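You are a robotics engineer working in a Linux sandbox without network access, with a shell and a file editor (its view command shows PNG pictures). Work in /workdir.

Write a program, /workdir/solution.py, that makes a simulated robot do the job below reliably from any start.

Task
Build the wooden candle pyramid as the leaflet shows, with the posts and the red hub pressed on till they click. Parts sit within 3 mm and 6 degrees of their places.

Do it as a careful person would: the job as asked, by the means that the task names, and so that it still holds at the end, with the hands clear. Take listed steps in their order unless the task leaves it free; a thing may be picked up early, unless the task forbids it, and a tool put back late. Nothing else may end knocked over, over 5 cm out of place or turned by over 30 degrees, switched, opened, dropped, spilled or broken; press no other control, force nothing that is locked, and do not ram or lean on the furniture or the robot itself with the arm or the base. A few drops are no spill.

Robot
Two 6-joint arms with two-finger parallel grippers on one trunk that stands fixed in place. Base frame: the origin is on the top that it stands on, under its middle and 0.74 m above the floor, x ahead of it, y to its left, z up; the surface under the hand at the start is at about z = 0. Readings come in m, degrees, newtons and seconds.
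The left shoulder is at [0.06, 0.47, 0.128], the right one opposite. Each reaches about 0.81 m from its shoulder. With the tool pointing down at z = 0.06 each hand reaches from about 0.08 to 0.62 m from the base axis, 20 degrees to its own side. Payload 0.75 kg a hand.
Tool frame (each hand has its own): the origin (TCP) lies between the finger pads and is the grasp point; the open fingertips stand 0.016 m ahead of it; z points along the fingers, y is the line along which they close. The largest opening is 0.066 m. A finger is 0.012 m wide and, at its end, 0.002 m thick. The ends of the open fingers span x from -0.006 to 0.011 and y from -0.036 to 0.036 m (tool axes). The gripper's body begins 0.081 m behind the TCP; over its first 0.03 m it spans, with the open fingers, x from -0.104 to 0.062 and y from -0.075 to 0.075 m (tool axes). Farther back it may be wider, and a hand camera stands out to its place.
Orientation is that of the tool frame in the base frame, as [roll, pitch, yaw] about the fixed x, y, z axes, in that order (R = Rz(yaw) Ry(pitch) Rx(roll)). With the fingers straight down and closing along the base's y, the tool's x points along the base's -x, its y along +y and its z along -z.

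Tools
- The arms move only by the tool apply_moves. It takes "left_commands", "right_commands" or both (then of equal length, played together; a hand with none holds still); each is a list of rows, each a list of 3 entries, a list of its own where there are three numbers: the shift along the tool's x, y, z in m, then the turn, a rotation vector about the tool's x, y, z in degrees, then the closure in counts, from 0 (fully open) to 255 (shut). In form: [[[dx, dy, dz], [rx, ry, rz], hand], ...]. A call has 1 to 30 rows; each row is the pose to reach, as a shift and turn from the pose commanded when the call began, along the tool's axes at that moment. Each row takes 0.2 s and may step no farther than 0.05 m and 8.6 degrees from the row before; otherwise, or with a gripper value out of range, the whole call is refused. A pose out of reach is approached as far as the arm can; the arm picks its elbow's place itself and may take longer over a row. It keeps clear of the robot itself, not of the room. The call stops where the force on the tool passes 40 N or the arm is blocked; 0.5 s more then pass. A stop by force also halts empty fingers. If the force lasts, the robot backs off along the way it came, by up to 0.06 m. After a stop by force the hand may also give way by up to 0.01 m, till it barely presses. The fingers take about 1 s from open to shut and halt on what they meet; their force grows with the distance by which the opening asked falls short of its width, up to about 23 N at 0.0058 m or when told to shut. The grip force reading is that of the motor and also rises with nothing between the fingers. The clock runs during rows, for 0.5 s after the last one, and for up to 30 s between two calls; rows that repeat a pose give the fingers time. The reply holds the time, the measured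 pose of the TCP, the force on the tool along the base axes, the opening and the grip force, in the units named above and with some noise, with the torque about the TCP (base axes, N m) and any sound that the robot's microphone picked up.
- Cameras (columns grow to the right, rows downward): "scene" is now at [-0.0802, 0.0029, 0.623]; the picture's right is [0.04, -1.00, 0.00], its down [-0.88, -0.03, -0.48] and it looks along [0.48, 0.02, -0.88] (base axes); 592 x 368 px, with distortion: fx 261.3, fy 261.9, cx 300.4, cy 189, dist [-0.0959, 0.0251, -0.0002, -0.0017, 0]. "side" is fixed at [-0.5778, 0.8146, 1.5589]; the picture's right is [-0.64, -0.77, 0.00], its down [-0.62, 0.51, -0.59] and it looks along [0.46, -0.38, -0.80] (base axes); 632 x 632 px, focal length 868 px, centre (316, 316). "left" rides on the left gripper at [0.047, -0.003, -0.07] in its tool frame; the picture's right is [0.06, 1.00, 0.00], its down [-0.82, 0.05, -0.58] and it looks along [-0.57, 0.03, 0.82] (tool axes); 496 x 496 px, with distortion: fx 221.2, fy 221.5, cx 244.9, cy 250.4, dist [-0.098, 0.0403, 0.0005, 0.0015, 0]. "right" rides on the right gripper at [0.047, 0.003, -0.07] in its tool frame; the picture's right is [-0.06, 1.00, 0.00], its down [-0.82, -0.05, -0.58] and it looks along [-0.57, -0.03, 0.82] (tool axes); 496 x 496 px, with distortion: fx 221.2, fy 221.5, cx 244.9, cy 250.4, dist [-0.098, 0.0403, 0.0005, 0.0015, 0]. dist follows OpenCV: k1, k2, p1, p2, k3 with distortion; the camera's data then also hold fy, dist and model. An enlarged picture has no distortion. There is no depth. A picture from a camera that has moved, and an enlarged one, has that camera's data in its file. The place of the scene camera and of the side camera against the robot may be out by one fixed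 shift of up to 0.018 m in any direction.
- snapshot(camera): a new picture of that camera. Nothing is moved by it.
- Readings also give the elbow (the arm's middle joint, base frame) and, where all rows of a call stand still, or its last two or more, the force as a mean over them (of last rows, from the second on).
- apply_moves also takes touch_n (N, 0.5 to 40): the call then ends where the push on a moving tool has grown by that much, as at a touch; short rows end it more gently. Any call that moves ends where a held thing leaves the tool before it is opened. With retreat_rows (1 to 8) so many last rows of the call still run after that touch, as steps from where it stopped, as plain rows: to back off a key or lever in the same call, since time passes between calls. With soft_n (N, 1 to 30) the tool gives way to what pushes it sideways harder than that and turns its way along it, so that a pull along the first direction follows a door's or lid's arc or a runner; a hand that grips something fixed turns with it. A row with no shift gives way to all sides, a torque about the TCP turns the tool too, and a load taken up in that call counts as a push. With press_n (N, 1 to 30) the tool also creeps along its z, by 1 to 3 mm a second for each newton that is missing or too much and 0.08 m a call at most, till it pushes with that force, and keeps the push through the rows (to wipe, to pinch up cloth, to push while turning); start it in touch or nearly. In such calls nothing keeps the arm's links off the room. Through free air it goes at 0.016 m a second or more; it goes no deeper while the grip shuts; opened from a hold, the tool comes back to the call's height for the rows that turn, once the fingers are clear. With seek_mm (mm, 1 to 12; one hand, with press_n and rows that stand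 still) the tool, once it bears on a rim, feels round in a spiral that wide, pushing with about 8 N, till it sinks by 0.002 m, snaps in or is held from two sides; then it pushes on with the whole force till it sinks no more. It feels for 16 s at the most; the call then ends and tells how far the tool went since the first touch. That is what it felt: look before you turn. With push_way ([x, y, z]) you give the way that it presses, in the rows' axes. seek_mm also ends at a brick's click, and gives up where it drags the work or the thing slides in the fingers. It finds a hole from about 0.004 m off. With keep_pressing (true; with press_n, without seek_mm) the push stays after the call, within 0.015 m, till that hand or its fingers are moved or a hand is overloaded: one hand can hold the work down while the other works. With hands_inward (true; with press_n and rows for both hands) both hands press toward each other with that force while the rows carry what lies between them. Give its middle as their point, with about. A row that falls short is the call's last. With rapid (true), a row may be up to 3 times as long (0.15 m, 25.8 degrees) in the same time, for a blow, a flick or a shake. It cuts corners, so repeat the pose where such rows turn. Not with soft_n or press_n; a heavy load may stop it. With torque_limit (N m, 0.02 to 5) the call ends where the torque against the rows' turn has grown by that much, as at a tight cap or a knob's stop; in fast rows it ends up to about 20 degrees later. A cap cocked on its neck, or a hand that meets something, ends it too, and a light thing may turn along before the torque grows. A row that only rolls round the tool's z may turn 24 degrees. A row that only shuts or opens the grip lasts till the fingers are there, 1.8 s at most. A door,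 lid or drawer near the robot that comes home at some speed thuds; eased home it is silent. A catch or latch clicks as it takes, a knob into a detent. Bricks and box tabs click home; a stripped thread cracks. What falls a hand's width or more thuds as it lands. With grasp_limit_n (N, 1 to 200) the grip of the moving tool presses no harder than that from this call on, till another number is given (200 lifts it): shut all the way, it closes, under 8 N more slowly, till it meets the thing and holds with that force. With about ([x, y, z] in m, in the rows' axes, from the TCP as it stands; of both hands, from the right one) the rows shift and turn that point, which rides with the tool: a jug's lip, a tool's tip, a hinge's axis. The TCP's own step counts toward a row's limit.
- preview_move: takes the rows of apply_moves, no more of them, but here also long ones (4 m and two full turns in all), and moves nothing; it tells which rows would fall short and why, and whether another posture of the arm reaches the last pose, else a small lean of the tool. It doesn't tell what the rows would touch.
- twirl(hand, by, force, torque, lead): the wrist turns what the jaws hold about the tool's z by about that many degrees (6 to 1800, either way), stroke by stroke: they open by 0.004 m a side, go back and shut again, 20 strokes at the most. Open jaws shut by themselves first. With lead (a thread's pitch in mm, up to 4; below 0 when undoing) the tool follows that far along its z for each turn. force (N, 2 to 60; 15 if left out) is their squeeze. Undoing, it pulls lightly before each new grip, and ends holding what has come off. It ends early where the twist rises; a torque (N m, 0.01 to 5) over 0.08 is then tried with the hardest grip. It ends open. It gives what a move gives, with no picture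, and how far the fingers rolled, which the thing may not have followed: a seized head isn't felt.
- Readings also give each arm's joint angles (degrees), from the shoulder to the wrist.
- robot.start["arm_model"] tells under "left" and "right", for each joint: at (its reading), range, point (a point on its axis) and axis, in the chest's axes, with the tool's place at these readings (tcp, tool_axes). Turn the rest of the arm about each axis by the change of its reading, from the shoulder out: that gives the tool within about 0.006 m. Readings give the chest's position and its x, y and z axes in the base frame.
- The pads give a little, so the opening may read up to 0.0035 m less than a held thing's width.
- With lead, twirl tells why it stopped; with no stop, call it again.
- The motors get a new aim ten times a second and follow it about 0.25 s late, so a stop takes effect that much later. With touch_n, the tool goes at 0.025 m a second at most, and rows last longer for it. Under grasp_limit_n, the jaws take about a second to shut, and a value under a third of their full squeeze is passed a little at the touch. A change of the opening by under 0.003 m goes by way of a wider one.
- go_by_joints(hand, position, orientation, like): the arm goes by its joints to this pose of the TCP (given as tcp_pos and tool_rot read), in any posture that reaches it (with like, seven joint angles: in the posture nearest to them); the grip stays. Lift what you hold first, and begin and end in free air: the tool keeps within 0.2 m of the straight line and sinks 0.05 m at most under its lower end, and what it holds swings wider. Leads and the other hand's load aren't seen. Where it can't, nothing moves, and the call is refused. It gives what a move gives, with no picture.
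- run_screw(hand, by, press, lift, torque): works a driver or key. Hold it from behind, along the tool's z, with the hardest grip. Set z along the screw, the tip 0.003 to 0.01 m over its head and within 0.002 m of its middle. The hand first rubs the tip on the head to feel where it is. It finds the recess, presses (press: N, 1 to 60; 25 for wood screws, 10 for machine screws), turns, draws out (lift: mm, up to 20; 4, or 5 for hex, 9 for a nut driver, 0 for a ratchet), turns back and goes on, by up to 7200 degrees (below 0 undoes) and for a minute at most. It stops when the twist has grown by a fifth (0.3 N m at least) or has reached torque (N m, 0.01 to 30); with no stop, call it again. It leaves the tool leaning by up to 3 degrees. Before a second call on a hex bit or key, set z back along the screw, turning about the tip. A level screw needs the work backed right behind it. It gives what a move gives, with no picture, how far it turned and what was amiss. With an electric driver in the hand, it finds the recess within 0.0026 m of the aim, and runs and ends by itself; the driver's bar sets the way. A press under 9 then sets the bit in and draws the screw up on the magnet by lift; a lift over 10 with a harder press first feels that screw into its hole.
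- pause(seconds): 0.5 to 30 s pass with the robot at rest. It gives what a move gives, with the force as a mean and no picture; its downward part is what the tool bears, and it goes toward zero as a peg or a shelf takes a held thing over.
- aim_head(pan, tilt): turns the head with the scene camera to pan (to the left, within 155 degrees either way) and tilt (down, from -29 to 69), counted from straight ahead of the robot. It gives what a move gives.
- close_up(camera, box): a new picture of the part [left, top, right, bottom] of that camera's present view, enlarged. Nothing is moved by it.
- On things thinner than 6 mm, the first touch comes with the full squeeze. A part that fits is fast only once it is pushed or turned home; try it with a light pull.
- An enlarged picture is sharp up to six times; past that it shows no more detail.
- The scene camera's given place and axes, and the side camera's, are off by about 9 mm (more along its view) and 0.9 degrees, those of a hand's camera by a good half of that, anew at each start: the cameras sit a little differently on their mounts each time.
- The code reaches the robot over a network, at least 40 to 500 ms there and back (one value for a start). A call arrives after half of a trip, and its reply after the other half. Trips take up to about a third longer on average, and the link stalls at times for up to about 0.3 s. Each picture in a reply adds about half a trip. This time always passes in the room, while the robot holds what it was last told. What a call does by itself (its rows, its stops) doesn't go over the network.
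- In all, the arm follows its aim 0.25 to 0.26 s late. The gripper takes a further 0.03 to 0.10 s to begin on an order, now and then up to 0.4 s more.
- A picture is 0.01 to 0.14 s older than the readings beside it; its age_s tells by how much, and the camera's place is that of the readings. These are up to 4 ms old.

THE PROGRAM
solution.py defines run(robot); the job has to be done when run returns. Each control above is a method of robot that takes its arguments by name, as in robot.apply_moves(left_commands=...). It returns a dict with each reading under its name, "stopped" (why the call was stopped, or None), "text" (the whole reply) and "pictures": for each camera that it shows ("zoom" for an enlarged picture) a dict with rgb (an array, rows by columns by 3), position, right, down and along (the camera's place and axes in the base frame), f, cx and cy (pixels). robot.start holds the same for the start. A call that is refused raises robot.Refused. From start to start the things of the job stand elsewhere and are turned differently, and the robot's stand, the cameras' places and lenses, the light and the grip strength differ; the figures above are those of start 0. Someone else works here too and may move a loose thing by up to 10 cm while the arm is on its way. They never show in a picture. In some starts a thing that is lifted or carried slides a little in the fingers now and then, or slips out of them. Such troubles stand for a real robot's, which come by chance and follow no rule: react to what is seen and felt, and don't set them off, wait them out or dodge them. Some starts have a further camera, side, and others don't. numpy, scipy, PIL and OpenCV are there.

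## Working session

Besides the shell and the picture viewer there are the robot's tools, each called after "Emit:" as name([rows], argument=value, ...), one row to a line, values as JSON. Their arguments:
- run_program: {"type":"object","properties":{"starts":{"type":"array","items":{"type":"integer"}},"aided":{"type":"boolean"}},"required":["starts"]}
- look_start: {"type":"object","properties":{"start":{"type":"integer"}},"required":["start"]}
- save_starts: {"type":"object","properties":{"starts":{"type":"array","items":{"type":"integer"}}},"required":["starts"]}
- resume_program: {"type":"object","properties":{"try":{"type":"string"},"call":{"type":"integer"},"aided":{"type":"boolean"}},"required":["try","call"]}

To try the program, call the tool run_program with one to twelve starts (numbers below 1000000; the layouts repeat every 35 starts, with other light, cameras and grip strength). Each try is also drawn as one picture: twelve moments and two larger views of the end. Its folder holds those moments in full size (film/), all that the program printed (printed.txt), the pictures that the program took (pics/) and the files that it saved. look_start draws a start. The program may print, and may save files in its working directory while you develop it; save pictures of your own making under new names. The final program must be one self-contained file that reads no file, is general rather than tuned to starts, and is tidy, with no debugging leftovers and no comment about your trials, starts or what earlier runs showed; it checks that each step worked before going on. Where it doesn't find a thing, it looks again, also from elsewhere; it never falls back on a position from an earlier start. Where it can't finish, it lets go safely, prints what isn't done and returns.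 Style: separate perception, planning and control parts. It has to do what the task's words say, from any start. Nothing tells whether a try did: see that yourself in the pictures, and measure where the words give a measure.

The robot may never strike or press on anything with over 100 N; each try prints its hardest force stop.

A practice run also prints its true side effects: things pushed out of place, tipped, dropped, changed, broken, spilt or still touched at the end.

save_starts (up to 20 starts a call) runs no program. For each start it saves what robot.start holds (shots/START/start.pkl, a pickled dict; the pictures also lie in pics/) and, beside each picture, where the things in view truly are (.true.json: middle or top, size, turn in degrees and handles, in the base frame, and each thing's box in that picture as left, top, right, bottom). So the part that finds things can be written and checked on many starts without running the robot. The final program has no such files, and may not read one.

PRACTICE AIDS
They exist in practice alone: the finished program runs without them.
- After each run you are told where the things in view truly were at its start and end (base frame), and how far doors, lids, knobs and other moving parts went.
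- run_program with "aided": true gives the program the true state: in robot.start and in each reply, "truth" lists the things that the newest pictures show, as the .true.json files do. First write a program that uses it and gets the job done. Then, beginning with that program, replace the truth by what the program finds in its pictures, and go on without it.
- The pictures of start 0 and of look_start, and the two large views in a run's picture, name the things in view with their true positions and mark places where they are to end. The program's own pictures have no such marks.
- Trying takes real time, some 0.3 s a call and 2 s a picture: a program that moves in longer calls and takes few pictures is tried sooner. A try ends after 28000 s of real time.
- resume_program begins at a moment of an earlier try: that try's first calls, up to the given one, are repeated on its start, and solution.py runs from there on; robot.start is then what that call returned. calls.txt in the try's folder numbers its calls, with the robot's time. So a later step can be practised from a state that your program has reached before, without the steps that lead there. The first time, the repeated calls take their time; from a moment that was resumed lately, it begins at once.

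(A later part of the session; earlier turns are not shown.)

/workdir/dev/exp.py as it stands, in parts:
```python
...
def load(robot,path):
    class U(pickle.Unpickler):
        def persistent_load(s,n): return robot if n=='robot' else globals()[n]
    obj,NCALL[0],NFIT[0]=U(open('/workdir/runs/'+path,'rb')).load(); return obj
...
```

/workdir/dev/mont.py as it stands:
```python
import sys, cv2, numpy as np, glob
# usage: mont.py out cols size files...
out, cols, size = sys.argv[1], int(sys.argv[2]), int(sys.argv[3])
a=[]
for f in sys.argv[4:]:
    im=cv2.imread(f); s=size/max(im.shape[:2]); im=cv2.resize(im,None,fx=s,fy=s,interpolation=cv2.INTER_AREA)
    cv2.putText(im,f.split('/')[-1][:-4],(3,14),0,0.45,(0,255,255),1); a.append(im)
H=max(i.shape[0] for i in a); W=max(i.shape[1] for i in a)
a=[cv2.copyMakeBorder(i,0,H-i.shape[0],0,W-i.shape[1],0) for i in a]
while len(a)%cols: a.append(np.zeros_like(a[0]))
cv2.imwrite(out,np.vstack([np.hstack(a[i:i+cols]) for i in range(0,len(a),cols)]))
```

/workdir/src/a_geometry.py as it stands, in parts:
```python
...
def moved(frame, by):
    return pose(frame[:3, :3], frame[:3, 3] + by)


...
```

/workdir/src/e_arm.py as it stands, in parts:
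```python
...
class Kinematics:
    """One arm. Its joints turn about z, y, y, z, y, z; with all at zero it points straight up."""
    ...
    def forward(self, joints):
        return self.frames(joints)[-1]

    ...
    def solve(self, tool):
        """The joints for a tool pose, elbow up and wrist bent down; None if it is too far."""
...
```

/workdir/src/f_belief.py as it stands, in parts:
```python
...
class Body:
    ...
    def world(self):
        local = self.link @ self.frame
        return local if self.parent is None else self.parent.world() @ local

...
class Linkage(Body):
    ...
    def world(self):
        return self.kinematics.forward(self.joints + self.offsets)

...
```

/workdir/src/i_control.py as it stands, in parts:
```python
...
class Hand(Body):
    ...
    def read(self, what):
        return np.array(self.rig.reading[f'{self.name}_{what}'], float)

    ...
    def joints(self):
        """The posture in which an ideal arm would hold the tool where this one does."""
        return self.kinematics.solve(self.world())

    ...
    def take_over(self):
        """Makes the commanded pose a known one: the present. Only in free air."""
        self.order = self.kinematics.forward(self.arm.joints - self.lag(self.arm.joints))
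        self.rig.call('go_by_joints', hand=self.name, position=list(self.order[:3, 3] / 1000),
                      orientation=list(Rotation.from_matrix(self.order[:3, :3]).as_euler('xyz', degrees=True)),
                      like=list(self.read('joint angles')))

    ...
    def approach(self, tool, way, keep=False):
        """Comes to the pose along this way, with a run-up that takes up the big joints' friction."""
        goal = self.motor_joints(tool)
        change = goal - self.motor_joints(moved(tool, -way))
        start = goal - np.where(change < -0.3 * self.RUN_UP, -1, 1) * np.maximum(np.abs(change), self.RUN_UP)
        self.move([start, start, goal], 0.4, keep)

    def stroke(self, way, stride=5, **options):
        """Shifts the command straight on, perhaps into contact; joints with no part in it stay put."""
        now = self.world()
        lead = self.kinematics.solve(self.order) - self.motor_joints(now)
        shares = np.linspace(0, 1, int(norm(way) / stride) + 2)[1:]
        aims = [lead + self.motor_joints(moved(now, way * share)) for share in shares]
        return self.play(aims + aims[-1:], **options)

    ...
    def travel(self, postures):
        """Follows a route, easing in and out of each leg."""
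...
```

Emit:
run_program(starts=[0,35,70,105], aided=true)

```text
start 0: the program crashed; ended at 412 s after 195 calls; force stops 0; side effects: pyramid vane is still touched; picture: runs/020_start0/film.png
truly, at the start (base frame, m): pyramid base middle [0.394, -0.011, 0.016], turned -68.0 degrees; turntable middle [0.498, -0.279, 0.076], turned -177.0 degrees; wooden snowman middle [0.282, -0.396, 0.025], turned 106.0 degrees; wooden snowman middle [0.134, 0.05, 0.025], turned 170.0 degrees; wooden snowman middle [0.241, -0.255, 0.025], turned -145.0 degrees; small red candle middle [0.472, -0.178, 0.028], turned -52.0 degrees; small red candle middle [0.179, 0.044, 0.028], turned -81.0 degrees; red crossbar middle [0.255, 0.41, 0.006], turned -165.0 degrees; wooden vane middle [0.266, 0.544, 0.006], turned -34.0 degrees; wooden vane middle [0.145, 0.254, 0.006], turned 170.0 degrees; wooden vane middle [0.369, 0.343, 0.02], turned -180.0 degrees; wooden vane middle [0.266, 0.196, 0.006], turned 114.0 degrees; wooden vane middle [0.503, 0.31, 0.006], turned -126.0 degrees; wooden vane middle [0.494, 0.209, 0.006], turned 152.0 degrees; turned post middle [0.231, -0.109, 0.061], turned -92.0 degrees; turned post middle [0.508, -0.381, 0.061], turned -85.0 degrees
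truly, at the end (base frame, m): pyramid base middle [0.395, -0.011, 0.016], turned -68.0 degrees; turntable middle [0.394, -0.012, 0.095], turned -148.0 degrees; wooden snowman middle [0.282, -0.396, 0.025], turned 106.0 degrees; wooden snowman middle [0.134, 0.05, 0.025], turned 170.0 degrees; wooden snowman middle [0.241, -0.255, 0.025], turned -145.0 degrees; small red candle middle [0.472, -0.178, 0.028], turned -52.0 degrees; small red candle middle [0.179, 0.044, 0.028], turned -81.0 degrees; red crossbar middle [0.395, -0.012, 0.127], turned 112.0 degrees; wooden vane middle [0.266, 0.544, 0.006], turned -34.0 degrees; wooden vane middle [0.145, 0.254, 0.006], turned 170.0 degrees; wooden vane middle [0.38, 0.053, 0.174], turned 103.0 degrees; wooden vane middle [0.334, 0.005, 0.195], turned 163.0 degrees; wooden vane middle [0.503, 0.31, 0.006], turned -126.0 degrees; wooden vane middle [0.494, 0.209, 0.006], turned 152.0 degrees; turned post middle [0.367, 0.057, 0.077], turned -138.0 degrees; turned post middle [0.422, -0.08, 0.077], turned -47.0 degrees
Traceback (most recent call last):
  File "solution.py", line 32, in run
    z=e.enter(L,hub,seat,13,.6,tries=5)
  File "<string>", line 109, in enter
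  File "<string>", line 98, in align
  File "/workdir/src/i_control.py", line 138, in approach
    goal = self.motor_joints(tool)
  File "/workdir/src/i_control.py", line 104, in motor_joints
    raise Setback('a pose is out of reach')
<run_path>.Setback: a pose is out of reach

start 35: the program ran to its end; ended at 368 s after 211 calls; force stops 0; side effects: none; picture: runs/020_start35/film.png
truly, at the start (base frame, m): pyramid base middle [0.394, -0.011, 0.016], turned -68.0 degrees; turntable middle [0.498, -0.279, 0.076], turned -177.0 degrees; wooden snowman middle [0.282, -0.396, 0.025], turned 106.0 degrees; wooden snowman middle [0.134, 0.05, 0.025], turned 170.0 degrees; wooden snowman middle [0.241, -0.255, 0.025], turned -145.0 degrees; small red candle middle [0.472, -0.178, 0.028], turned -52.0 degrees; small red candle middle [0.179, 0.044, 0.028], turned -81.0 degrees; red crossbar middle [0.255, 0.41, 0.006], turned -165.0 degrees; wooden vane middle [0.266, 0.544, 0.006], turned -34.0 degrees; wooden vane middle [0.145, 0.254, 0.006], turned 170.0 degrees; wooden vane middle [0.369, 0.343, 0.02], turned -180.0 degrees; wooden vane middle [0.266, 0.196, 0.006], turned 114.0 degrees; wooden vane middle [0.503, 0.31, 0.006], turned -126.0 degrees; wooden vane middle [0.494, 0.209, 0.006], turned 152.0 degrees; turned post middle [0.231, -0.109, 0.061], turned -92.0 degrees; turned post middle [0.508, -0.381, 0.061], turned -85.0 degrees
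truly, at the end (base frame, m): pyramid base middle [0.394, -0.011, 0.016], turned -68.0 degrees; turntable middle [0.394, -0.011, 0.095], turned -147.0 degrees; wooden snowman middle [0.282, -0.396, 0.025], turned 106.0 degrees; wooden snowman middle [0.134, 0.05, 0.025], turned 170.0 degrees; wooden snowman middle [0.241, -0.255, 0.025], turned -145.0 degrees; small red candle middle [0.472, -0.178, 0.028], turned -52.0 degrees; small red candle middle [0.179, 0.044, 0.028], turned -81.0 degrees; red crossbar middle [0.394, -0.011, 0.127], turned 112.0 degrees; wooden vane middle [0.266, 0.544, 0.006], turned -34.0 degrees; wooden vane middle [0.145, 0.254, 0.006], turned 170.0 degrees; wooden vane middle [0.378, 0.053, 0.174], turned 104.0 degrees; wooden vane middle [0.33, 0.007, 0.174], turned 164.0 degrees; wooden vane middle [0.503, 0.31, 0.006], turned -126.0 degrees; wooden vane middle [0.494, 0.209, 0.006], turned 152.0 degrees; turned post middle [0.367, 0.058, 0.077], turned -139.0 degrees; turned post middle [0.422, -0.08, 0.077], turned -47.0 degrees

start 70: the program ran to its end; ended at 416 s after 220 calls; force stops 0; side effects: none; picture: runs/020_start70/film.png
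truly, at the start (base frame, m): pyramid base middle [0.394, -0.011, 0.016], turned -68.0 degrees; turntable middle [0.498, -0.279, 0.076], turned -177.0 degrees; wooden snowman middle [0.282, -0.396, 0.025], turned 106.0 degrees; wooden snowman middle [0.134, 0.05, 0.025], turned 170.0 degrees; wooden snowman middle [0.241, -0.255, 0.025], turned -145.0 degrees; small red candle middle [0.472, -0.178, 0.028], turned -52.0 degrees; small red candle middle [0.179, 0.044, 0.028], turned -81.0 degrees; red crossbar middle [0.255, 0.41, 0.006], turned -165.0 degrees; wooden vane middle [0.266, 0.544, 0.006], turned -34.0 degrees; wooden vane middle [0.145, 0.254, 0.006], turned 170.0 degrees; wooden vane middle [0.369, 0.343, 0.02], turned -180.0 degrees; wooden vane middle [0.266, 0.196, 0.006], turned 114.0 degrees; wooden vane middle [0.503, 0.31, 0.006], turned -126.0 degrees; wooden vane middle [0.494, 0.209, 0.006], turned 152.0 degrees; turned post middle [0.231, -0.109, 0.061], turned -92.0 degrees; turned post middle [0.508, -0.381, 0.061], turned -85.0 degrees
truly, at the end (base frame, m): pyramid base middle [0.394, -0.012, 0.016], turned -68.0 degrees; turntable middle [0.394, -0.012, 0.095], turned -148.0 degrees; wooden snowman middle [0.282, -0.396, 0.025], turned 106.0 degrees; wooden snowman middle [0.134, 0.05, 0.025], turned 170.0 degrees; wooden snowman middle [0.241, -0.255, 0.025], turned -145.0 degrees; small red candle middle [0.472, -0.178, 0.028], turned -52.0 degrees; small red candle middle [0.179, 0.044, 0.028], turned -81.0 degrees; red crossbar middle [0.394, -0.012, 0.127], turned 112.0 degrees; wooden vane middle [0.266, 0.544, 0.006], turned -34.0 degrees; wooden vane middle [0.145, 0.254, 0.006], turned 170.0 degrees; wooden vane middle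 [0.379, 0.053, 0.174], turned 103.0 degrees; wooden vane middle [0.331, 0.008, 0.174], turned 163.0 degrees; wooden vane middle [0.503, 0.31, 0.006], turned -126.0 degrees; wooden vane middle [0.494, 0.209, 0.006], turned 152.0 degrees; turned post middle [0.366, 0.057, 0.077], turned -139.0 degrees; turned post middle [0.422, -0.08, 0.077], turned -48.0 degrees

start 105: the program ran to its end; ended at 351 s after 199 calls; force stops 0; side effects: none; picture: runs/020_start105/film.png
truly, at the start (base frame, m): pyramid base middle [0.394, -0.011, 0.016], turned -68.0 degrees; turntable middle [0.497, -0.279, 0.076], turned -177.0 degrees; wooden snowman middle [0.282, -0.396, 0.025], turned 106.0 degrees; wooden snowman middle [0.134, 0.05, 0.025], turned 170.0 degrees; wooden snowman middle [0.241, -0.255, 0.025], turned -145.0 degrees; small red candle middle [0.472, -0.178, 0.028], turned -52.0 degrees; small red candle middle [0.179, 0.044, 0.028], turned -81.0 degrees; red crossbar middle [0.255, 0.41, 0.006], turned -165.0 degrees; wooden vane middle [0.266, 0.544, 0.006], turned -34.0 degrees; wooden vane middle [0.145, 0.254, 0.006], turned 170.0 degrees; wooden vane middle [0.37, 0.343, 0.02], turned -180.0 degrees; wooden vane middle [0.266, 0.196, 0.006], turned 114.0 degrees; wooden vane middle [0.504, 0.31, 0.006], turned -126.0 degrees; wooden vane middle [0.494, 0.209, 0.006], turned 152.0 degrees; turned post middle [0.231, -0.109, 0.061], turned -92.0 degrees; turned post middle [0.508, -0.382, 0.061], turned -85.0 degrees
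truly, at the end (base frame, m): pyramid base middle [0.394, -0.011, 0.016], turned -68.0 degrees; turntable middle [0.394, -0.011, 0.095], turned -138.0 degrees; wooden snowman middle [0.282, -0.396, 0.025], turned 106.0 degrees; wooden snowman middle [0.134, 0.05, 0.025], turned 170.0 degrees; wooden snowman middle [0.241, -0.255, 0.025], turned -145.0 degrees; small red candle middle [0.472, -0.178, 0.028], turned -52.0 degrees; small red candle middle [0.179, 0.044, 0.028], turned -81.0 degrees; red crossbar middle [0.395, -0.012, 0.127], turned 112.0 degrees; wooden vane middle [0.266, 0.544, 0.006], turned -34.0 degrees; wooden vane middle [0.145, 0.254, 0.006], turned 170.0 degrees; wooden vane middle [0.377, 0.053, 0.174], turned 105.0 degrees; wooden vane middle [0.33, 0.006, 0.174], turned 165.0 degrees; wooden vane middle [0.504, 0.31, 0.006], turned -126.0 degrees; wooden vane middle [0.494, 0.209, 0.006], turned 152.0 degrees; turned post middle [0.367, 0.057, 0.077], turned -138.0 degrees; turned post middle [0.422, -0.08, 0.077], turned -50.0 degrees
```

```bash
cd /workdir; grep -v "^  fit\|^go\|  at \|options\|offsets" runs/020_start35/log.txt | cut -c1-190
```

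```text
mount True [-3.45 -1.65  4.24 -0.23  0.08 -0.15]
mount True [-0.58 -2.89 -3.08  0.17 -0.11  0.18]
===== turntable
  in hand [ -0.1    0.25  53.92 167.46  25.41 -45.17] tilt 0.07931247701351785
  sd [0.45 0.37 0.31 0.25 0.43 0.5 ]
  align 31 0 [-0.32 -0.13 -0.74 -0.04  0.01 -0.  ] [ 0.72  1.    1.   -1.   -1.    1.  ] 
  down 32 9.8 -> [-1.14  0.05  6.19  0.07  0.08 -0.  ] F [-0.3  1.3  2.6] 11.4 None
  down 33 8.2 -> [-0.48 -0.03 -0.56  0.07 -0.02  0.  ] F [0.3 0.6 6. ] 11.4 None
  seated [ -0.48   0.2   -0.18  -0.03   0.03 -80.29]
  placed [ -0.55   0.27  19.01   0.21   0.03 -80.25]
  TRUTH turntable [394. -11.  95.] -148.0 0
===== post
  in hand [   0.17    0.14   53.43 -167.8    41.91   29.96] tilt 0.6776984192968728
  sd [0.52 0.32 0.47 0.28 0.38 2.03]
  align 52 0 [ 0.98  1.5  -4.1   0.02 -0.02  0.  ] [-1.   1.   1.  -0.4 -1.   1. ] 
  align 53 1 [ 1.31  1.16 -1.46 -0.06 -0.22  0.  ] [-1.   1.   1.  -0.4 -1.   1. ] 
  align 54 2 [ 1.04  1.63 -2.35 -0.02  0.04 -0.  ] [-1.   1.   1.  -0.4 -1.   1. ] 
  align 55 3 [-0.1   1.47  0.07 -0.08  0.11 -0.  ] [-1.    1.    1.   -0.39 -1.    1.  ] 
  align 56 4 [-3.9  -0.66 -3.47 -0.09  0.12 -0.  ] [-1.    1.    1.   -0.39 -1.    1.  ] 
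  align 57 5 [-1.95 -0.43 -1.88 -0.16  0.55 -0.  ] [-1.    1.    1.   -0.39 -1.    1.  ] keep
  align 58 6 [-3.02 -1.62 -1.66 -0.02  0.07 -0.  ] [-1.    1.    1.   -0.39 -1.    1.  ] keep
  align 59 7 [-2.69 -0.82 -2.96  0.02  0.84 -0.  ] [ 0.28  1.    1.   -0.39 -1.    1.  ] 
  down 60 7.5 -> [-1.4  -0.14  7.91  0.06  0.63 -0.  ] F [0.3 3.2 2.5] 13.8 None
  TEXT 61 ['heard: snap']
  down 61 9.9 -> [-1.15  0.06 -1.08 -0.01  0.7  -0.  ] F [1.9 2.9 8.5] 13.8 None
  seated [  0.23  -0.41  -0.63  -0.05  -0.72 -69.97]
  placed [-74.13  -0.1   15.73   0.57   0.13 -69.96]
  TRUTH turned post [367.  58.  77.] -139.0 0
  TRUTH turned post [ 508. -381.   61.] -85.0 0
===== post
  in hand [   0.18   -0.77   55.21 -122.1   111.03   20.3 ] tilt 0.8356174354831802
  sd [0.31 0.5  0.41 0.37 0.22 2.01]
  align 81 0 [ 0.89 -1.35  0.04 -0.07  0.21 -0.  ] [ 1.  1.  1. -1. -1.  1.] 
  align 82 1 [ 3.29  1.67 -3.6  -0.24  0.23 -0.  ] [ 1.    1.    1.   -0.86 -1.    1.  ] 
  align 83 2 [ 0.46 -1.47  0.39  0.06 -0.14  0.  ] [-1.    1.    1.    0.67 -1.   -0.46] 
  align 84 3 [ 1.02 -1.13  0.32 -0.05 -0.05  0.  ] [ 0.76  1.    1.   -0.61 -1.    1.  ] 
  align 85 4 [-0.47  1.57  0.86 -0.15  0.14 -0.  ] [ 1.    1.    1.   -0.57 -1.    1.  ] 
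  align 86 5 [-1.89  0.75 -1.89 -0.04  0.05 -0.  ] [-1.    1.    1.    0.72 -1.   -0.53] 
  align 87 6 [-0.13  1.06 -2.6  -0.04  0.06 -0.  ] [-1.    1.    1.    0.72 -1.   -0.53] keep
  align 88 7 [-2.23  0.31 -2.03  0.06  0.07 -0.  ] [-1.    1.    1.    0.75 -1.   -0.59] 
  down 89 8.5 -> [-1.34  0.08  8.84  0.08 -0.02  0.  ] F [1.3 0.7 2.5] 13.4 None
  down 90 10.8 -> [-0.22  0.15  1.02  0.01 -0.23  0.  ] F [0.6 0.7 5.8] 13.4 None
  TEXT 91 ['heard: snap']
  down 91 3 -> [-0.69 -0.33  0.12  0.01 -0.13  0.  ] F [-4.7 -3.5 11.7] 13.4 None
  seated [-0.32  0.02  0.33  0.14  0.05 21.12]
  placed [73.26  0.41 16.54  0.23 -0.06 21.12]
  TRUTH turned post [367.  58.  77.] -139.0 0
  TRUTH turned post [422. -80.  77.] -47.0 0
===== bar
  in hand [   2.98   -0.2    19.1  -176.38   -0.2    30.77] tilt 0.7662089278467218
tip [ -0.91   0.03 171.22]
  sd [0.63 0.65 0.44 1.48 0.24 0.24]
  align 118 0 [-1.31 -1.1  -1.95  0.28  0.16 -0.35] [-1.   -1.    1.    0.31 -1.    1.  ] 
  align 119 1 [-0.27  0.41 -0.19  0.07  0.22 -0.13] [ 0.58 -1.    1.   -1.   -1.    1.  ] 
  down 120 10.3 -> [ 0.18  0.56 43.5   0.06  0.22 -0.11] F [ 10.9 -13.9   3. ] 21.0 None
  sd [0.55 0.59 0.34 1.31 0.21 0.2 ]
  align 124 0 [ 2.36 -0.72 -1.05  0.12 -0.06 -0.26] [-1.    1.    1.   -0.34 -1.    1.  ] 
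  align 125 1 [ 0.45  0.1  -4.97  0.12 -0.13 -0.17] [-0.21  1.    1.   -0.89 -1.    0.77] 
  align 126 2 [-0.59 -0.18 -1.37  0.03 -0.11 -0.21] [-0.21  1.    1.   -0.89 -1.    0.77] keep
  down 127 9.1 -> [ 0.24  0.52 10.93 -0.04  0.01 -0.14] F [ 0.9 -0.7  2.1] 21.0 None
  down 128 12.9 -> [ 0.72  0.88  0.02  0.11 -0.13 -0.05] F [ 1.4 -3.3  8.7] 21.0 None
[  0.34  -0.03 121.12  -0.29  -0.17 179.84]
  placed [ -0.04  -0.23 121.06  -0.15  -0.41 179.96]
  TRUTH red crossbar [394. -11. 127.] 112.0 0
===== hub
  in hand [ -3.32  -1.01  41.05 -11.91 159.21   2.62] tilt 0.7166507714386919
  sd [1.33 0.55 0.59 0.35 0.65 0.61]
  align 150 0 [-1.22 -0.81 -1.53  0.17  0.35 -0.  ] [ 1. -1.  1. -1. -1.  1.] 
  align 151 1 [-1.07  0.22 -1.48 -0.03  0.11 -0.  ] [ 1. -1.  1. -1. -1.  1.] keep
  down 152 9.0 -> [-0.03  0.09  7.22 -0.04  0.    0.  ] F [ 9.4 11.2  4.4] 13.6 None
  down 153 7.2 -> [-0.94  0.27  0.5   0.03 -0.2   0.  ] F [ 8.3 10.8  4.1] 13.6 None
  down 154 3 -> [-0.94  0.22  0.4   0.03 -0.3   0.  ] F [ 8.7 11.5  5.2] 13.6 None
  TEXT 155 ['heard: snap']
  down 155 3 -> [-0.86  0.07 -0.5   0.   -0.7   0.  ] F [6.4 9.9 5.5] 13.6 None
  seated [  -0.08   -0.36   -0.16   -1.     -0.21 -169.16]
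  placed [   0.37   -0.18  139.61   -0.23    0.19 -169.17]
[(0, array([228.69, 568.35,  12.49]), 32.812292044553246), (1, array([188.98, 246.93,  12.49]), 32.812292044553246), (2, array([413.98, 343.  ,  21.84]), 3.99999999999995), (3, array([284.74
===== vane
  in hand [  6.18   0.06  18.17 176.74   0.48 -31.23] tilt 2.9615309439550965
  sd [0.38 0.38 0.44 0.67 0.57 0.64]
  align 177 0 [-2.39  1.26 -1.34  0.14  0.22  0.29] [-1.   -1.    1.    0.35 -1.    1.  ] 
  align 178 1 [-0.68 -0.09 -0.59 -0.14  0.17 -0.22] [-1. -1.  1. -1. -1.  1.] 
  down 179 9.9 -> [-0.27  0.11  8.72 -0.15  0.17 -0.2 ] F [  8.9 -10.7   4.5] 7.8 None
  down 180 10.7 -> [ 0.07  0.25  0.73 -0.11 -0.19 -0.01] F [  8.2 -10.5   5.2] 7.8 None
  seated [ 0.05  0.54  0.68  0.12  0.32 -0.06]
  placed [10.69 18.6  16.8  -0.93  2.37 60.17]
  TRUTH wooden vane [266. 544.   6.] -34.0 34
  TRUTH wooden vane [145. 254.   6.] 170.0 34
  TRUTH wooden vane [379.  53. 174.] 103.0 3
  TRUTH wooden vane [266. 196.   6.] 114.0 32
  TRUTH wooden vane [503. 310.   6.] -126.0 34
  TRUTH wooden vane [494. 209.   6.] 152.0 34
===== vane
  in hand [  3.98  -0.02  19.04 176.91  -0.64 -32.17] tilt 30.9218842677501
  sd [0.57 0.38 0.62 0.76 0.69 0.74]
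  align 201 0 [ 1.76 -0.64  0.58 -0.15 -0.34  0.1 ] [ 1. -1.  1. -1. -1. -1.] 
  align 202 1 [-0.79  1.59 -0.75  0.3   0.16  0.44] [ 1.   -1.    1.    0.04 -1.   -1.  ] 
  align 203 2 [ 0.49 -0.59  0.95 -0.25  0.03  0.28] [ 0.83 -1.    1.   -1.   -1.   -1.  ] 
  down 204 11.5 -> [ 0.85 -0.48  6.76 -0.24  0.03  0.31] F [  8.2 -14.9   4. ] 7.8 None
  down 205 8.8 -> [ 0.41 -0.44  1.46 -0.22 -0.38  0.44] F [ 5.4 -9.1  4.3] 7.8 None
  seated [0.63 0.6  1.35 0.42 0.17 0.51]
  placed [-10.97  18.65  16.68  -1.39   1.57 120.71]
  TRUTH wooden vane [266. 544.   6.] -34.0 34
  TRUTH wooden vane [145. 254.   6.] 170.0 34
  TRUTH wooden vane [378.  53. 174.] 104.0 3
  TRUTH wooden vane [330.   7. 174.] 164.0 3
  TRUTH wooden vane [503. 310.   6.] -126.0 34
  TRUTH wooden vane [494. 209.   6.] 152.0 34
REAL 666 cpu 70 {'go_by_joints': (2, 3), 'apply_moves': (138, 475), 'close_up': (71, 118)}
```

View /workdir/runs/020_start35/film.png

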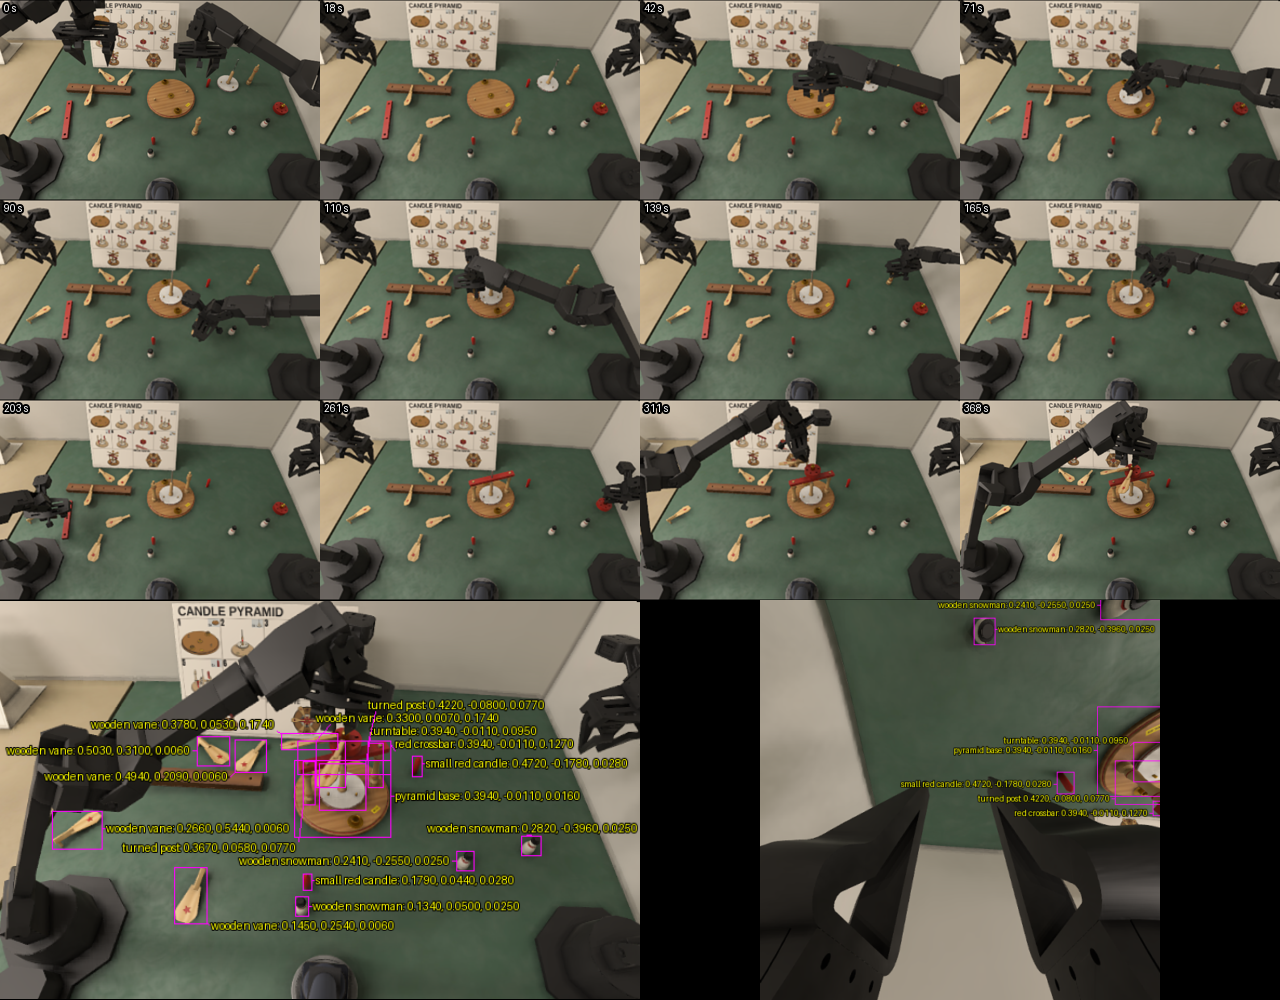

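```bash
cd /workdir; for s in 0 70 105; do echo "#### $s"; grep  "=====\|down\|NOT\|placed\|seek\|TEXT\|REAL" runs/020_start$s/log.txt | cut -c1-130; grep -c align runs/020_start$s/log.txt; done; echo; grep "  fit" runs/020_start*/log.txt | awk '{print $4,$5,($7<0.6?"low":"ok")}' | sort | uniq -c
```

```text
#### 0
===== turntable
  down 33 10.7 -> [ 0.08  0.42  5.76 -0.11  0.09 -0.  ] F [1.  0.7 2.4] 12.1 None
  down 34 7.8 -> [ 0.43  0.48 -0.37 -0.11 -0.11  0.  ] F [-0.2  0.5  4.6] 12.1 None
  placed [ -0.45  -0.11  18.92   0.11  -0.2  -79.93]
===== post
  down 57 10.1 -> [-0.72  0.59  3.38  0.11  0.11 -0.  ] F [3.1 5.3 2. ] 13.1 None
  down 58 5.4 -> [-0.36  0.36  0.36  0.17  0.03 -0.  ] F [0.6 3.7 3.7] 13.1 None
  TEXT 59 ['heard: snap']
  down 59 3 -> [ 0.16  0.39 -0.72  0.01 -0.09  0.  ] F [2.6 6.3 9.4] 13.1 None
  placed [-74.34   0.09  15.51   0.5    0.04 -69.86]
===== post
  down 85 10.4 -> [ 1.21 -0.3   7.56 -0.02  0.09 -0.  ] F [0.8 1.  2.3] 13.7 None
  TEXT 86 ['heard: snap']
  down 86 9.6 -> [ 1.58 -0.26  0.24 -0.   -0.11  0.  ] F [-0.9 -0.9 11.7] 13.6 None
  placed [73.47  0.58 16.57  0.22 -0.09 20.74]
===== bar
  down 115 8.4 -> [-0.07 -0.25 44.34  0.25  0.16 -0.03] F [  9.2 -14.1   3.8] 21.4 None
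  down 124 11.8 -> [ 0.12  0.12  9.42  0.14 -0.14  0.13] F [0.  0.1 4.2] 21.4 None
  down 125 11.4 -> [ 0.6   0.32  0.02  0.23 -0.16  0.08] F [ 0.7 -1.1 12.6] 21.4 None
  placed [  1.05   0.9  120.79  -0.13  -0.27 180.  ]
===== hub
  down 148 9.5 -> [ 0.14  0.12  5.92  0.2   0.41 -0.  ] F [ 9.3 11.7  2.9] 13.6 None
  down 149 5.9 -> [ 0.14 -0.03  1.01  0.2   0.31 -0.  ] F [ 9.3 12.6  3.8] 13.6 None
  down 150 3 -> [ 0.19 -0.18  0.72  0.11  0.   -0.  ] F [ 8.5 10.9  3.9] 13.6 None
  down 151 3 -> [ 0.27 -0.2   0.63  0.01 -0.3   0.  ] F [7.  9.4 5.8] 13.6 None
  TEXT 152 ['heard: snap']
  down 152 3 -> [ 0.73  0.07 -0.27  0.02 -0.5   0.  ] F [6.3 9.2 7.1] 13.6 None
  placed [   0.25    0.13  140.64   -0.36    0.04 -161.33]
===== vane
  down 175 9.9 -> [-0.17  0.35  8.35 -0.04  0.1  -0.04] F [ 10.3 -12.9   4.7] 7.9 None
  down 176 10.4 -> [-0.58  0.77  0.63 -0.09 -0.22  0.01] F [  9.2 -11.9   5.6] 7.9 None
  placed [10.59 18.27 16.16 -0.93  2.99 59.47]
===== vane
REAL 719 cpu 76 {'go_by_joints': (2, 3), 'apply_moves': (126, 506), 'close_up': (67, 133)}
21
#### 70
===== turntable
  down 35 10.5 -> [ 0.26  0.48  7.34  0.02 -0.09  0.  ] F [2.  2.1 2.3] 11.4 None
  down 36 9.3 -> [-0.07  0.5   0.46  0.1  -0.4   0.  ] F [0.2 0.4 6.6] 11.3 None
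  placed [ -0.18  -0.16  18.75   0.16  -0.01 -80.16]
===== post
  down 63 5.4 -> [-0.55  0.23 11.61 -0.15 -0.05  0.  ] F [1.5 3.7 7. ] 13.4 None
  NOT IN
  down 72 13.5 -> [-0.82  0.08  6.36  0.17  0.07 -0.  ] F [1.4 1.9 3. ] 13.4 None
  TEXT 73 ['heard: snap']
  down 73 8.4 -> [-0.63  0.15 -0.1  -0.07 -0.12  0.  ] F [0.8 3.2 8.1] 13.4 None
  placed [-74.21  -0.58  15.91   0.35  -0.03 -69.93]
===== post
  down 96 10.7 -> [ 0.74  0.55  7.35 -0.19 -0.19  0.  ] F [1.6 1.8 3.3] 13.5 None
  TEXT 97 ['heard: snap']
  down 97 9.3 -> [ 1.21  0.06  0.52 -0.17 -0.29  0.  ] F [ 0.2 -0.9  9.4] 13.5 None
  placed [73.57  0.3  16.78  0.18 -0.09 20.53]
===== bar
  down 126 8.3 -> [-0.63  0.36 46.41  0.01  0.05  0.21] F [  9.1 -13.3   3.5] 21.3 None
  down 131 9.0 -> [-0.31 -1.12  8.61  0.05  0.25 -0.07] F [ 1.7 -3.3  4.2] 21.3 None
  down 132 10.6 -> [ 0.66 -1.21  0.22 -0.04 -0.14 -0.04] F [ 3.7 -4.3 11. ] 21.3 None
  placed [   0.69    0.61  120.9     0.05    0.08 -179.89]
===== hub
  down 156 8.1 -> [-0.04 -0.79 11.78 -0.   -0.49  0.  ] F [ 7.9 10.7  5.9] 13.8 None
  NOT IN
  down 158 9.6 -> [ 1.18 -0.81 11.67  0.01 -0.77  0.  ] F [ 8.1 11.4  7.2] 13.8 None
  NOT IN
  down 162 10.1 -> [ 0.63 -0.13  5.75 -0.12 -0.04 -0.  ] F [ 9.1 11.4  3.6] 13.8 None
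  down 163 5.7 -> [ 0.06  0.26  1.34 -0.12 -0.24  0.  ] F [ 8.7 11.8  3.6] 13.8 None
  down 164 3 -> [ 0.26  0.29  1.24 -0.12 -0.54  0.  ] F [ 7.6 10.8  4.6] 13.8 None
  down 165 3 -> [-0.26  0.35  1.22 -0.01 -0.83  0.  ] F [7.7 9.3 4.9] 13.8 None
  TEXT 166 ['heard: snap']
  down 166 3 -> [ 0.36  0.74  0.32 -0.01 -1.03  0.  ] F [5.9 9.4 6.5] 13.8 None
  placed [   0.17   -0.13  140.07   -0.18    0.08 -160.77]
===== vane
  down 190 10.9 -> [ 0.16 -0.59  6.24 -0.03  0.12  0.11] F [  8.6 -11.3   3.2] 7.9 None
  down 191 8.2 -> [-0.28 -0.9   1.96 -0.11 -0.29  0.06] F [ 8.2 -9.8  4.8] 7.9 None
  placed [10.88 18.89 16.73 -0.62  2.44 59.61]
===== vane
  down 213 8.2 -> [-0.35 -0.01  8.99  0.09  0.    0.2 ] F [  7.2 -15.2   4.5] 7.8 None
  down 214 11.0 -> [-0.12 -0.18  1.59 -0.02 -0.4   0.28] F [  7.  -13.5   5.5] 7.8 None
  placed [-10.4   18.97  16.97  -1.58   2.32 120.01]
REAL 751 cpu 80 {'go_by_joints': (2, 3), 'apply_moves': (146, 535), 'close_up': (72, 132)}
34
#### 105
===== turntable
  down 33 9.8 -> [-0.35 -0.33  6.72  0.16 -0.    0.  ] F [0.7 1.1 1.6] 11.4 None
  down 34 8.7 -> [ 0.11 -0.3  -0.8   0.11 -0.11  0.  ] F [0.5 1.  5.7] 11.5 None
  placed [ -0.08  -0.29  18.84   0.06  -0.19 -69.77]
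===== post
  down 54 8.6 -> [-0.49  0.26  6.03  0.34  0.46 -0.  ] F [-0.5 -1.7  1.8] 13.7 None
  down 55 8.0 -> [ 0.24  0.1  -0.39  0.32  0.32 -0.  ] F [1.  2.  4.2] 13.7 None
  TEXT 56 ['heard: snap']
  down 56 3 -> [ 0.07 -0.42 -0.96  0.09  0.14 -0.  ] F [ 2.6  5.  11.6] 13.7 None
  placed [-74.37   0.21  15.67   0.32   0.08 -69.69]
===== post
  down 80 10.6 -> [-0.08 -0.44  6.52 -0.06 -0.24  0.  ] F [1.2 1.  3. ] 13.7 None
  down 81 8.5 -> [ 0.9  -0.35  0.6  -0.05 -0.44  0.  ] F [1.1 1.3 5.8] 13.7 None
  TEXT 82 ['heard: snap']
  down 82 3 -> [ 0.92 -0.57 -0.49 -0.14 -0.44  0.  ] F [-0.6 -1.9 12.8] 13.7 None
  placed [73.47  0.41 16.23  0.14 -0.15 19.7 ]
===== bar
  down 110 7.6 -> [-0.45  0.84 43.04  0.09  0.32  0.32] F [ 10.  -13.7   3.3] 21.3 None
  down 116 8.7 -> [-0.47  0.31 10.36  0.11  0.01  0.09] F [ 1.1 -2.1  3.6] 21.3 None
  down 117 12.4 -> [ 0.55  0.42 -0.12  0.15 -0.21  0.04] F [ 3.3 -4.4 11.2] 21.3 None
  placed [   0.94    0.45  120.96   -0.07    0.02 -179.91]
===== hub
  down 142 9.7 -> [ 0.21 -0.69  6.61 -0.12 -0.11  0.  ] F [ 7.6 10.6  2.8] 13.4 None
  down 143 6.6 -> [ 0.09 -0.17  0.2  -0.03 -0.11  0.  ] F [ 9.3 11.6  4. ] 13.4 None
  down 144 3 -> [ 0.08 -0.18  0.09 -0.02 -0.41  0.  ] F [ 7.7 10.9  4.5] 13.4 None
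  down 145 3 -> [ 0.2  -0.24 -0.22 -0.02 -0.81  0.  ] F [7.5 9.6 6. ] 13.4 None
  TEXT 146 ['heard: snap']
  down 146 3 -> [ 0.27 -0.27 -1.02 -0.01 -1.01  0.  ] F [7.1 9.2 7.1] 13.4 None
  placed [   0.02   -0.43  139.94   -0.23    0.15 -177.35]
===== vane
  down 169 10.4 -> [-0.88  0.61  6.95  0.11  0.3   0.  ] F [ 6.5 -8.5  2.3] 7.8 None
  down 170 8.9 -> [-0.38  0.74  1.06  0.17 -0.05 -0.01] F [  7.9 -10.8   3.7] 7.8 None
  placed [10.87 18.59 17.05 -0.96  2.48 59.75]
===== vane
  down 192 8.2 -> [ 0.5  -0.1   7.75 -0.23  0.    0.4 ] F [  6.9 -15.9   4.6] 7.6 None
  down 193 9.8 -> [-0.08 -0.35  1.16 -0.19 -0.27  0.45] F [  6.9 -13.9   6.1] 7.6 None
  placed [-10.44  18.78  16.75  -1.77   2.04 120.27]
REAL 635 cpu 71 {'go_by_joints': (2, 4), 'apply_moves': (126, 442), 'close_up': (71, 119)}
15

     32 left base ok
     36 left crossbar ok
     22 left hub ok
     32 left post low
      8 left turntable ok
      3 left vane low
     53 left vane ok
     48 right base ok
     10 right hub low
     38 right hub ok
     56 right post ok
      1 right turntable low
     43 right turntable ok
      5 scene hub ok
```

```bash
cd /workdir; export OMP_NUM_THREADS=1; rm -f pics/a.png; ls runs/020_start35/*.jpg; ls runs/020_start35/fits | wc -l; python dev/mont.py pics/a.png 6 330 $(ls runs/020_start35/fits/*.jpg | tail -24)
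```

```text
runs/020_start35/shot_156.jpg
runs/020_start35/shot_34.jpg
runs/020_start35/shot_62.jpg
runs/020_start35/shot_92.jpg
runs/020_start35/shot_bar.jpg
runs/020_start35/shot_hub.jpg
runs/020_start35/shot_hubside.jpg
runs/020_start35/shot_v181.jpg
runs/020_start35/shot_v206.jpg
93
```

View /workdir/pics/a.png

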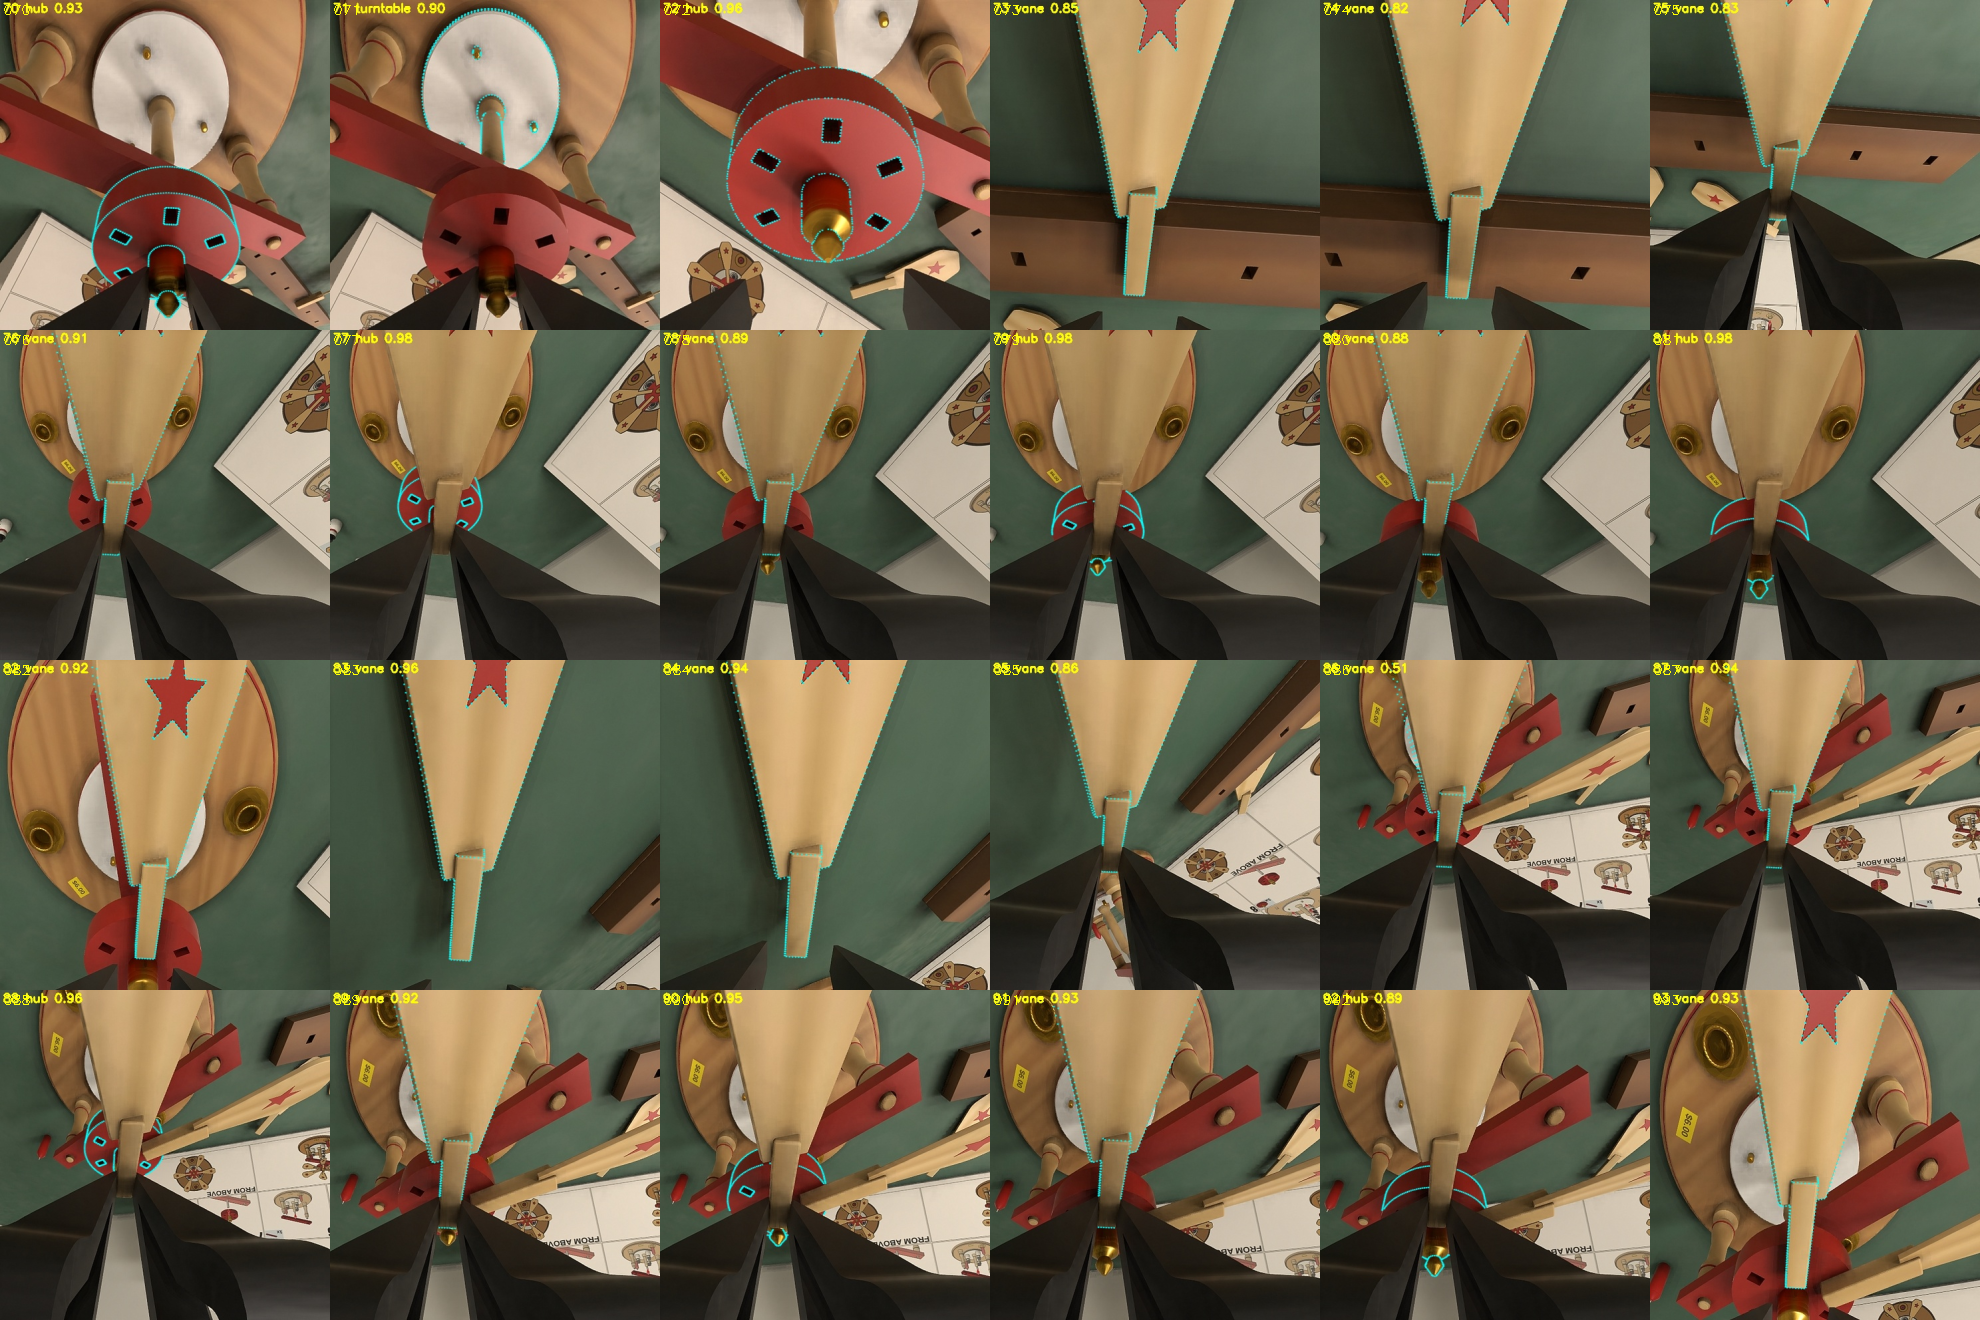

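```bash
cd /workdir
cat > solution.py <<'EOF'
exec(open('/workdir/dev/lib.py').read())
def run(robot):
    rig=Rig(robot); out={'start':{k:v for k,v in robot.start.items()}}
    for h in rig.hands.values():
        h.take_over(); q=h.joints(); up=h.kinematics.solve(moved(h.world(),Z*40))
        h.travel([up,np.array([-8*SIDES[h.name],-8,72,0,100,0.])]); print(h.world()[:3,3])
    r=robot.pause(seconds=.5); out['reading']=r
    for c in ('scene','left','right'): out[c]=robot.snapshot(camera=c)['pictures'][c]
    out['full']=robot.close_up(camera='scene',box=[0,0,592,368])['pictures']['zoom']
    out['tiles']=[robot.close_up(camera='scene',box=[x,y,x+148,y+92])['pictures']['zoom'] for y in (15,90,165,240) for x in (0,111,222,333,444)]
    pickle.dump(out,open('keep.pkl','wb'))
EOF
export OMP_NUM_THREADS=1; python - <<'EOF'
exec(open('/workdir/dev/lib.py').read())
k=Kinematics(-1); print(k.forward([8,-8,72,0,100,0]))
for i in range(20):
    s=pickle.load(open(f'/workdir/shots/{i}/start.pkl','rb')); print(i,s['left_tcp_pos'],s['right_tcp_pos'],s['head pan, tilt'],list(s['pictures']))
EOF
```

```text
[[  -0.95   -0.14    0.27  398.6 ]
 [  -0.13    0.99    0.04 -422.41]
 [  -0.28    0.     -0.96  372.82]
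 [   0.      0.      0.      1.  ]]
0 [0.3625, 0.2067, 0.2128] [0.3379, -0.1012, 0.2122] [2.1, 61.4] ['scene', 'right', 'left', 'side']
1 [0.3478, 0.0563, 0.2117] [0.3667, -0.3031, 0.2139] [-10.2, 61.2] ['scene', 'right', 'left', 'side']
2 [0.3324, 0.1156, 0.2129] [0.3115, -0.1646, 0.248] [-9.2, 55.9] ['scene', 'right', 'left', 'side']
3 [0.2854, 0.0407, 0.2657] [0.2856, -0.2083, 0.3173] [-5.7, 63.8] ['scene', 'right', 'left', 'side']
4 [0.3516, 0.026, 0.2116] [0.2873, -0.2064, 0.3096] [4.5, 60.2] ['scene', 'right', 'left', 'side']
5 [0.3428, 0.0803, 0.2109] [0.36, -0.2098, 0.2124] [4.6, 56.3] ['scene', 'right', 'left', 'side']
6 [0.3193, 0.1511, 0.2635] [0.3224, -0.1419, 0.2128] [13.8, 53.7] ['scene', 'right', 'left', 'side']
7 [0.3351, 0.1081, 0.2128] [0.3143, -0.1612, 0.2608] [-3.0, 52.3] ['scene', 'right', 'left', 'side']
8 [0.3331, 0.1148, 0.2116] [0.3131, -0.1624, 0.2427] [-0.8, 61.0] ['scene', 'right', 'left', 'side']
9 [0.298, 0.1897, 0.255] [0.324, -0.1389, 0.2121] [-1.1, 53.1] ['scene', 'right', 'left', 'side']
10 [0.3504, 0.0373, 0.2116] [0.3906, -0.2591, 0.237] [2.6, 68.8] ['scene', 'right', 'left', 'side']
11 [0.3295, 0.126, 0.2609] [0.3798, -0.1722, 0.2121] [7.3, 62.9] ['scene', 'right', 'left', 'side']
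12 [0.3352, 0.1072, 0.2121] [0.3233, -0.1415, 0.26] [-2.0, 55.3] ['scene', 'right', 'left', 'side']
13 [0.2883, -0.0025, 0.2115] [0.3242, -0.3978, 0.2597] [-2.9, 57.8] ['scene', 'right', 'left', 'side']
14 [0.3237, 0.1394, 0.2131] [0.326, -0.1341, 0.2126] [11.8, 53.8] ['scene', 'right', 'left', 'side']
15 [0.3367, 0.102, 0.2124] [0.2927, -0.1981, 0.285] [5.4, 58.8] ['scene', 'right', 'left', 'side']
16 [0.3466, 0.0642, 0.2105] [0.3051, -0.1762, 0.248] [0.1, 52.4] ['scene', 'right', 'left', 'side']
17 [0.2882, 0.003, 0.2108] [0.3368, -0.4947, 0.2508] [0.5, 58.3] ['scene', 'right', 'left', 'side']
18 [0.3492, 0.0447, 0.2117] [0.3308, -0.2555, 0.2815] [3.6, 58.8] ['scene', 'right', 'left', 'side']
19 [0.3464, 0.063, 0.2115] [0.3402, -0.2415, 0.214] [2.6, 56.6] ['scene', 'right', 'left', 'side']
```

```bash
cd /workdir; sed -i 's/    r=robot.pause(seconds=.5); out/    r=robot.aim_head(pan=0,tilt=58); out/' solution.py; sed -i 's/; print(h.world()\[:3,3\])//' solution.py; cat solution.py
```

```text
exec(open('/workdir/dev/lib.py').read())
def run(robot):
    rig=Rig(robot); out={'start':{k:v for k,v in robot.start.items()}}
    for h in rig.hands.values():
        h.take_over(); q=h.joints(); up=h.kinematics.solve(moved(h.world(),Z*40))
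        h.travel([up,np.array([-8*SIDES[h.name],-8,72,0,100,0.])])
    r=robot.aim_head(pan=0,tilt=58); out['reading']=r
    for c in ('scene','left','right'): out[c]=robot.snapshot(camera=c)['pictures'][c]
    out['full']=robot.close_up(camera='scene',box=[0,0,592,368])['pictures']['zoom']
    out['tiles']=[robot.close_up(camera='scene',box=[x,y,x+148,y+92])['pictures']['zoom'] for y in (15,90,165,240) for x in (0,111,222,333,444)]
    pickle.dump(out,open('keep.pkl','wb'))
```

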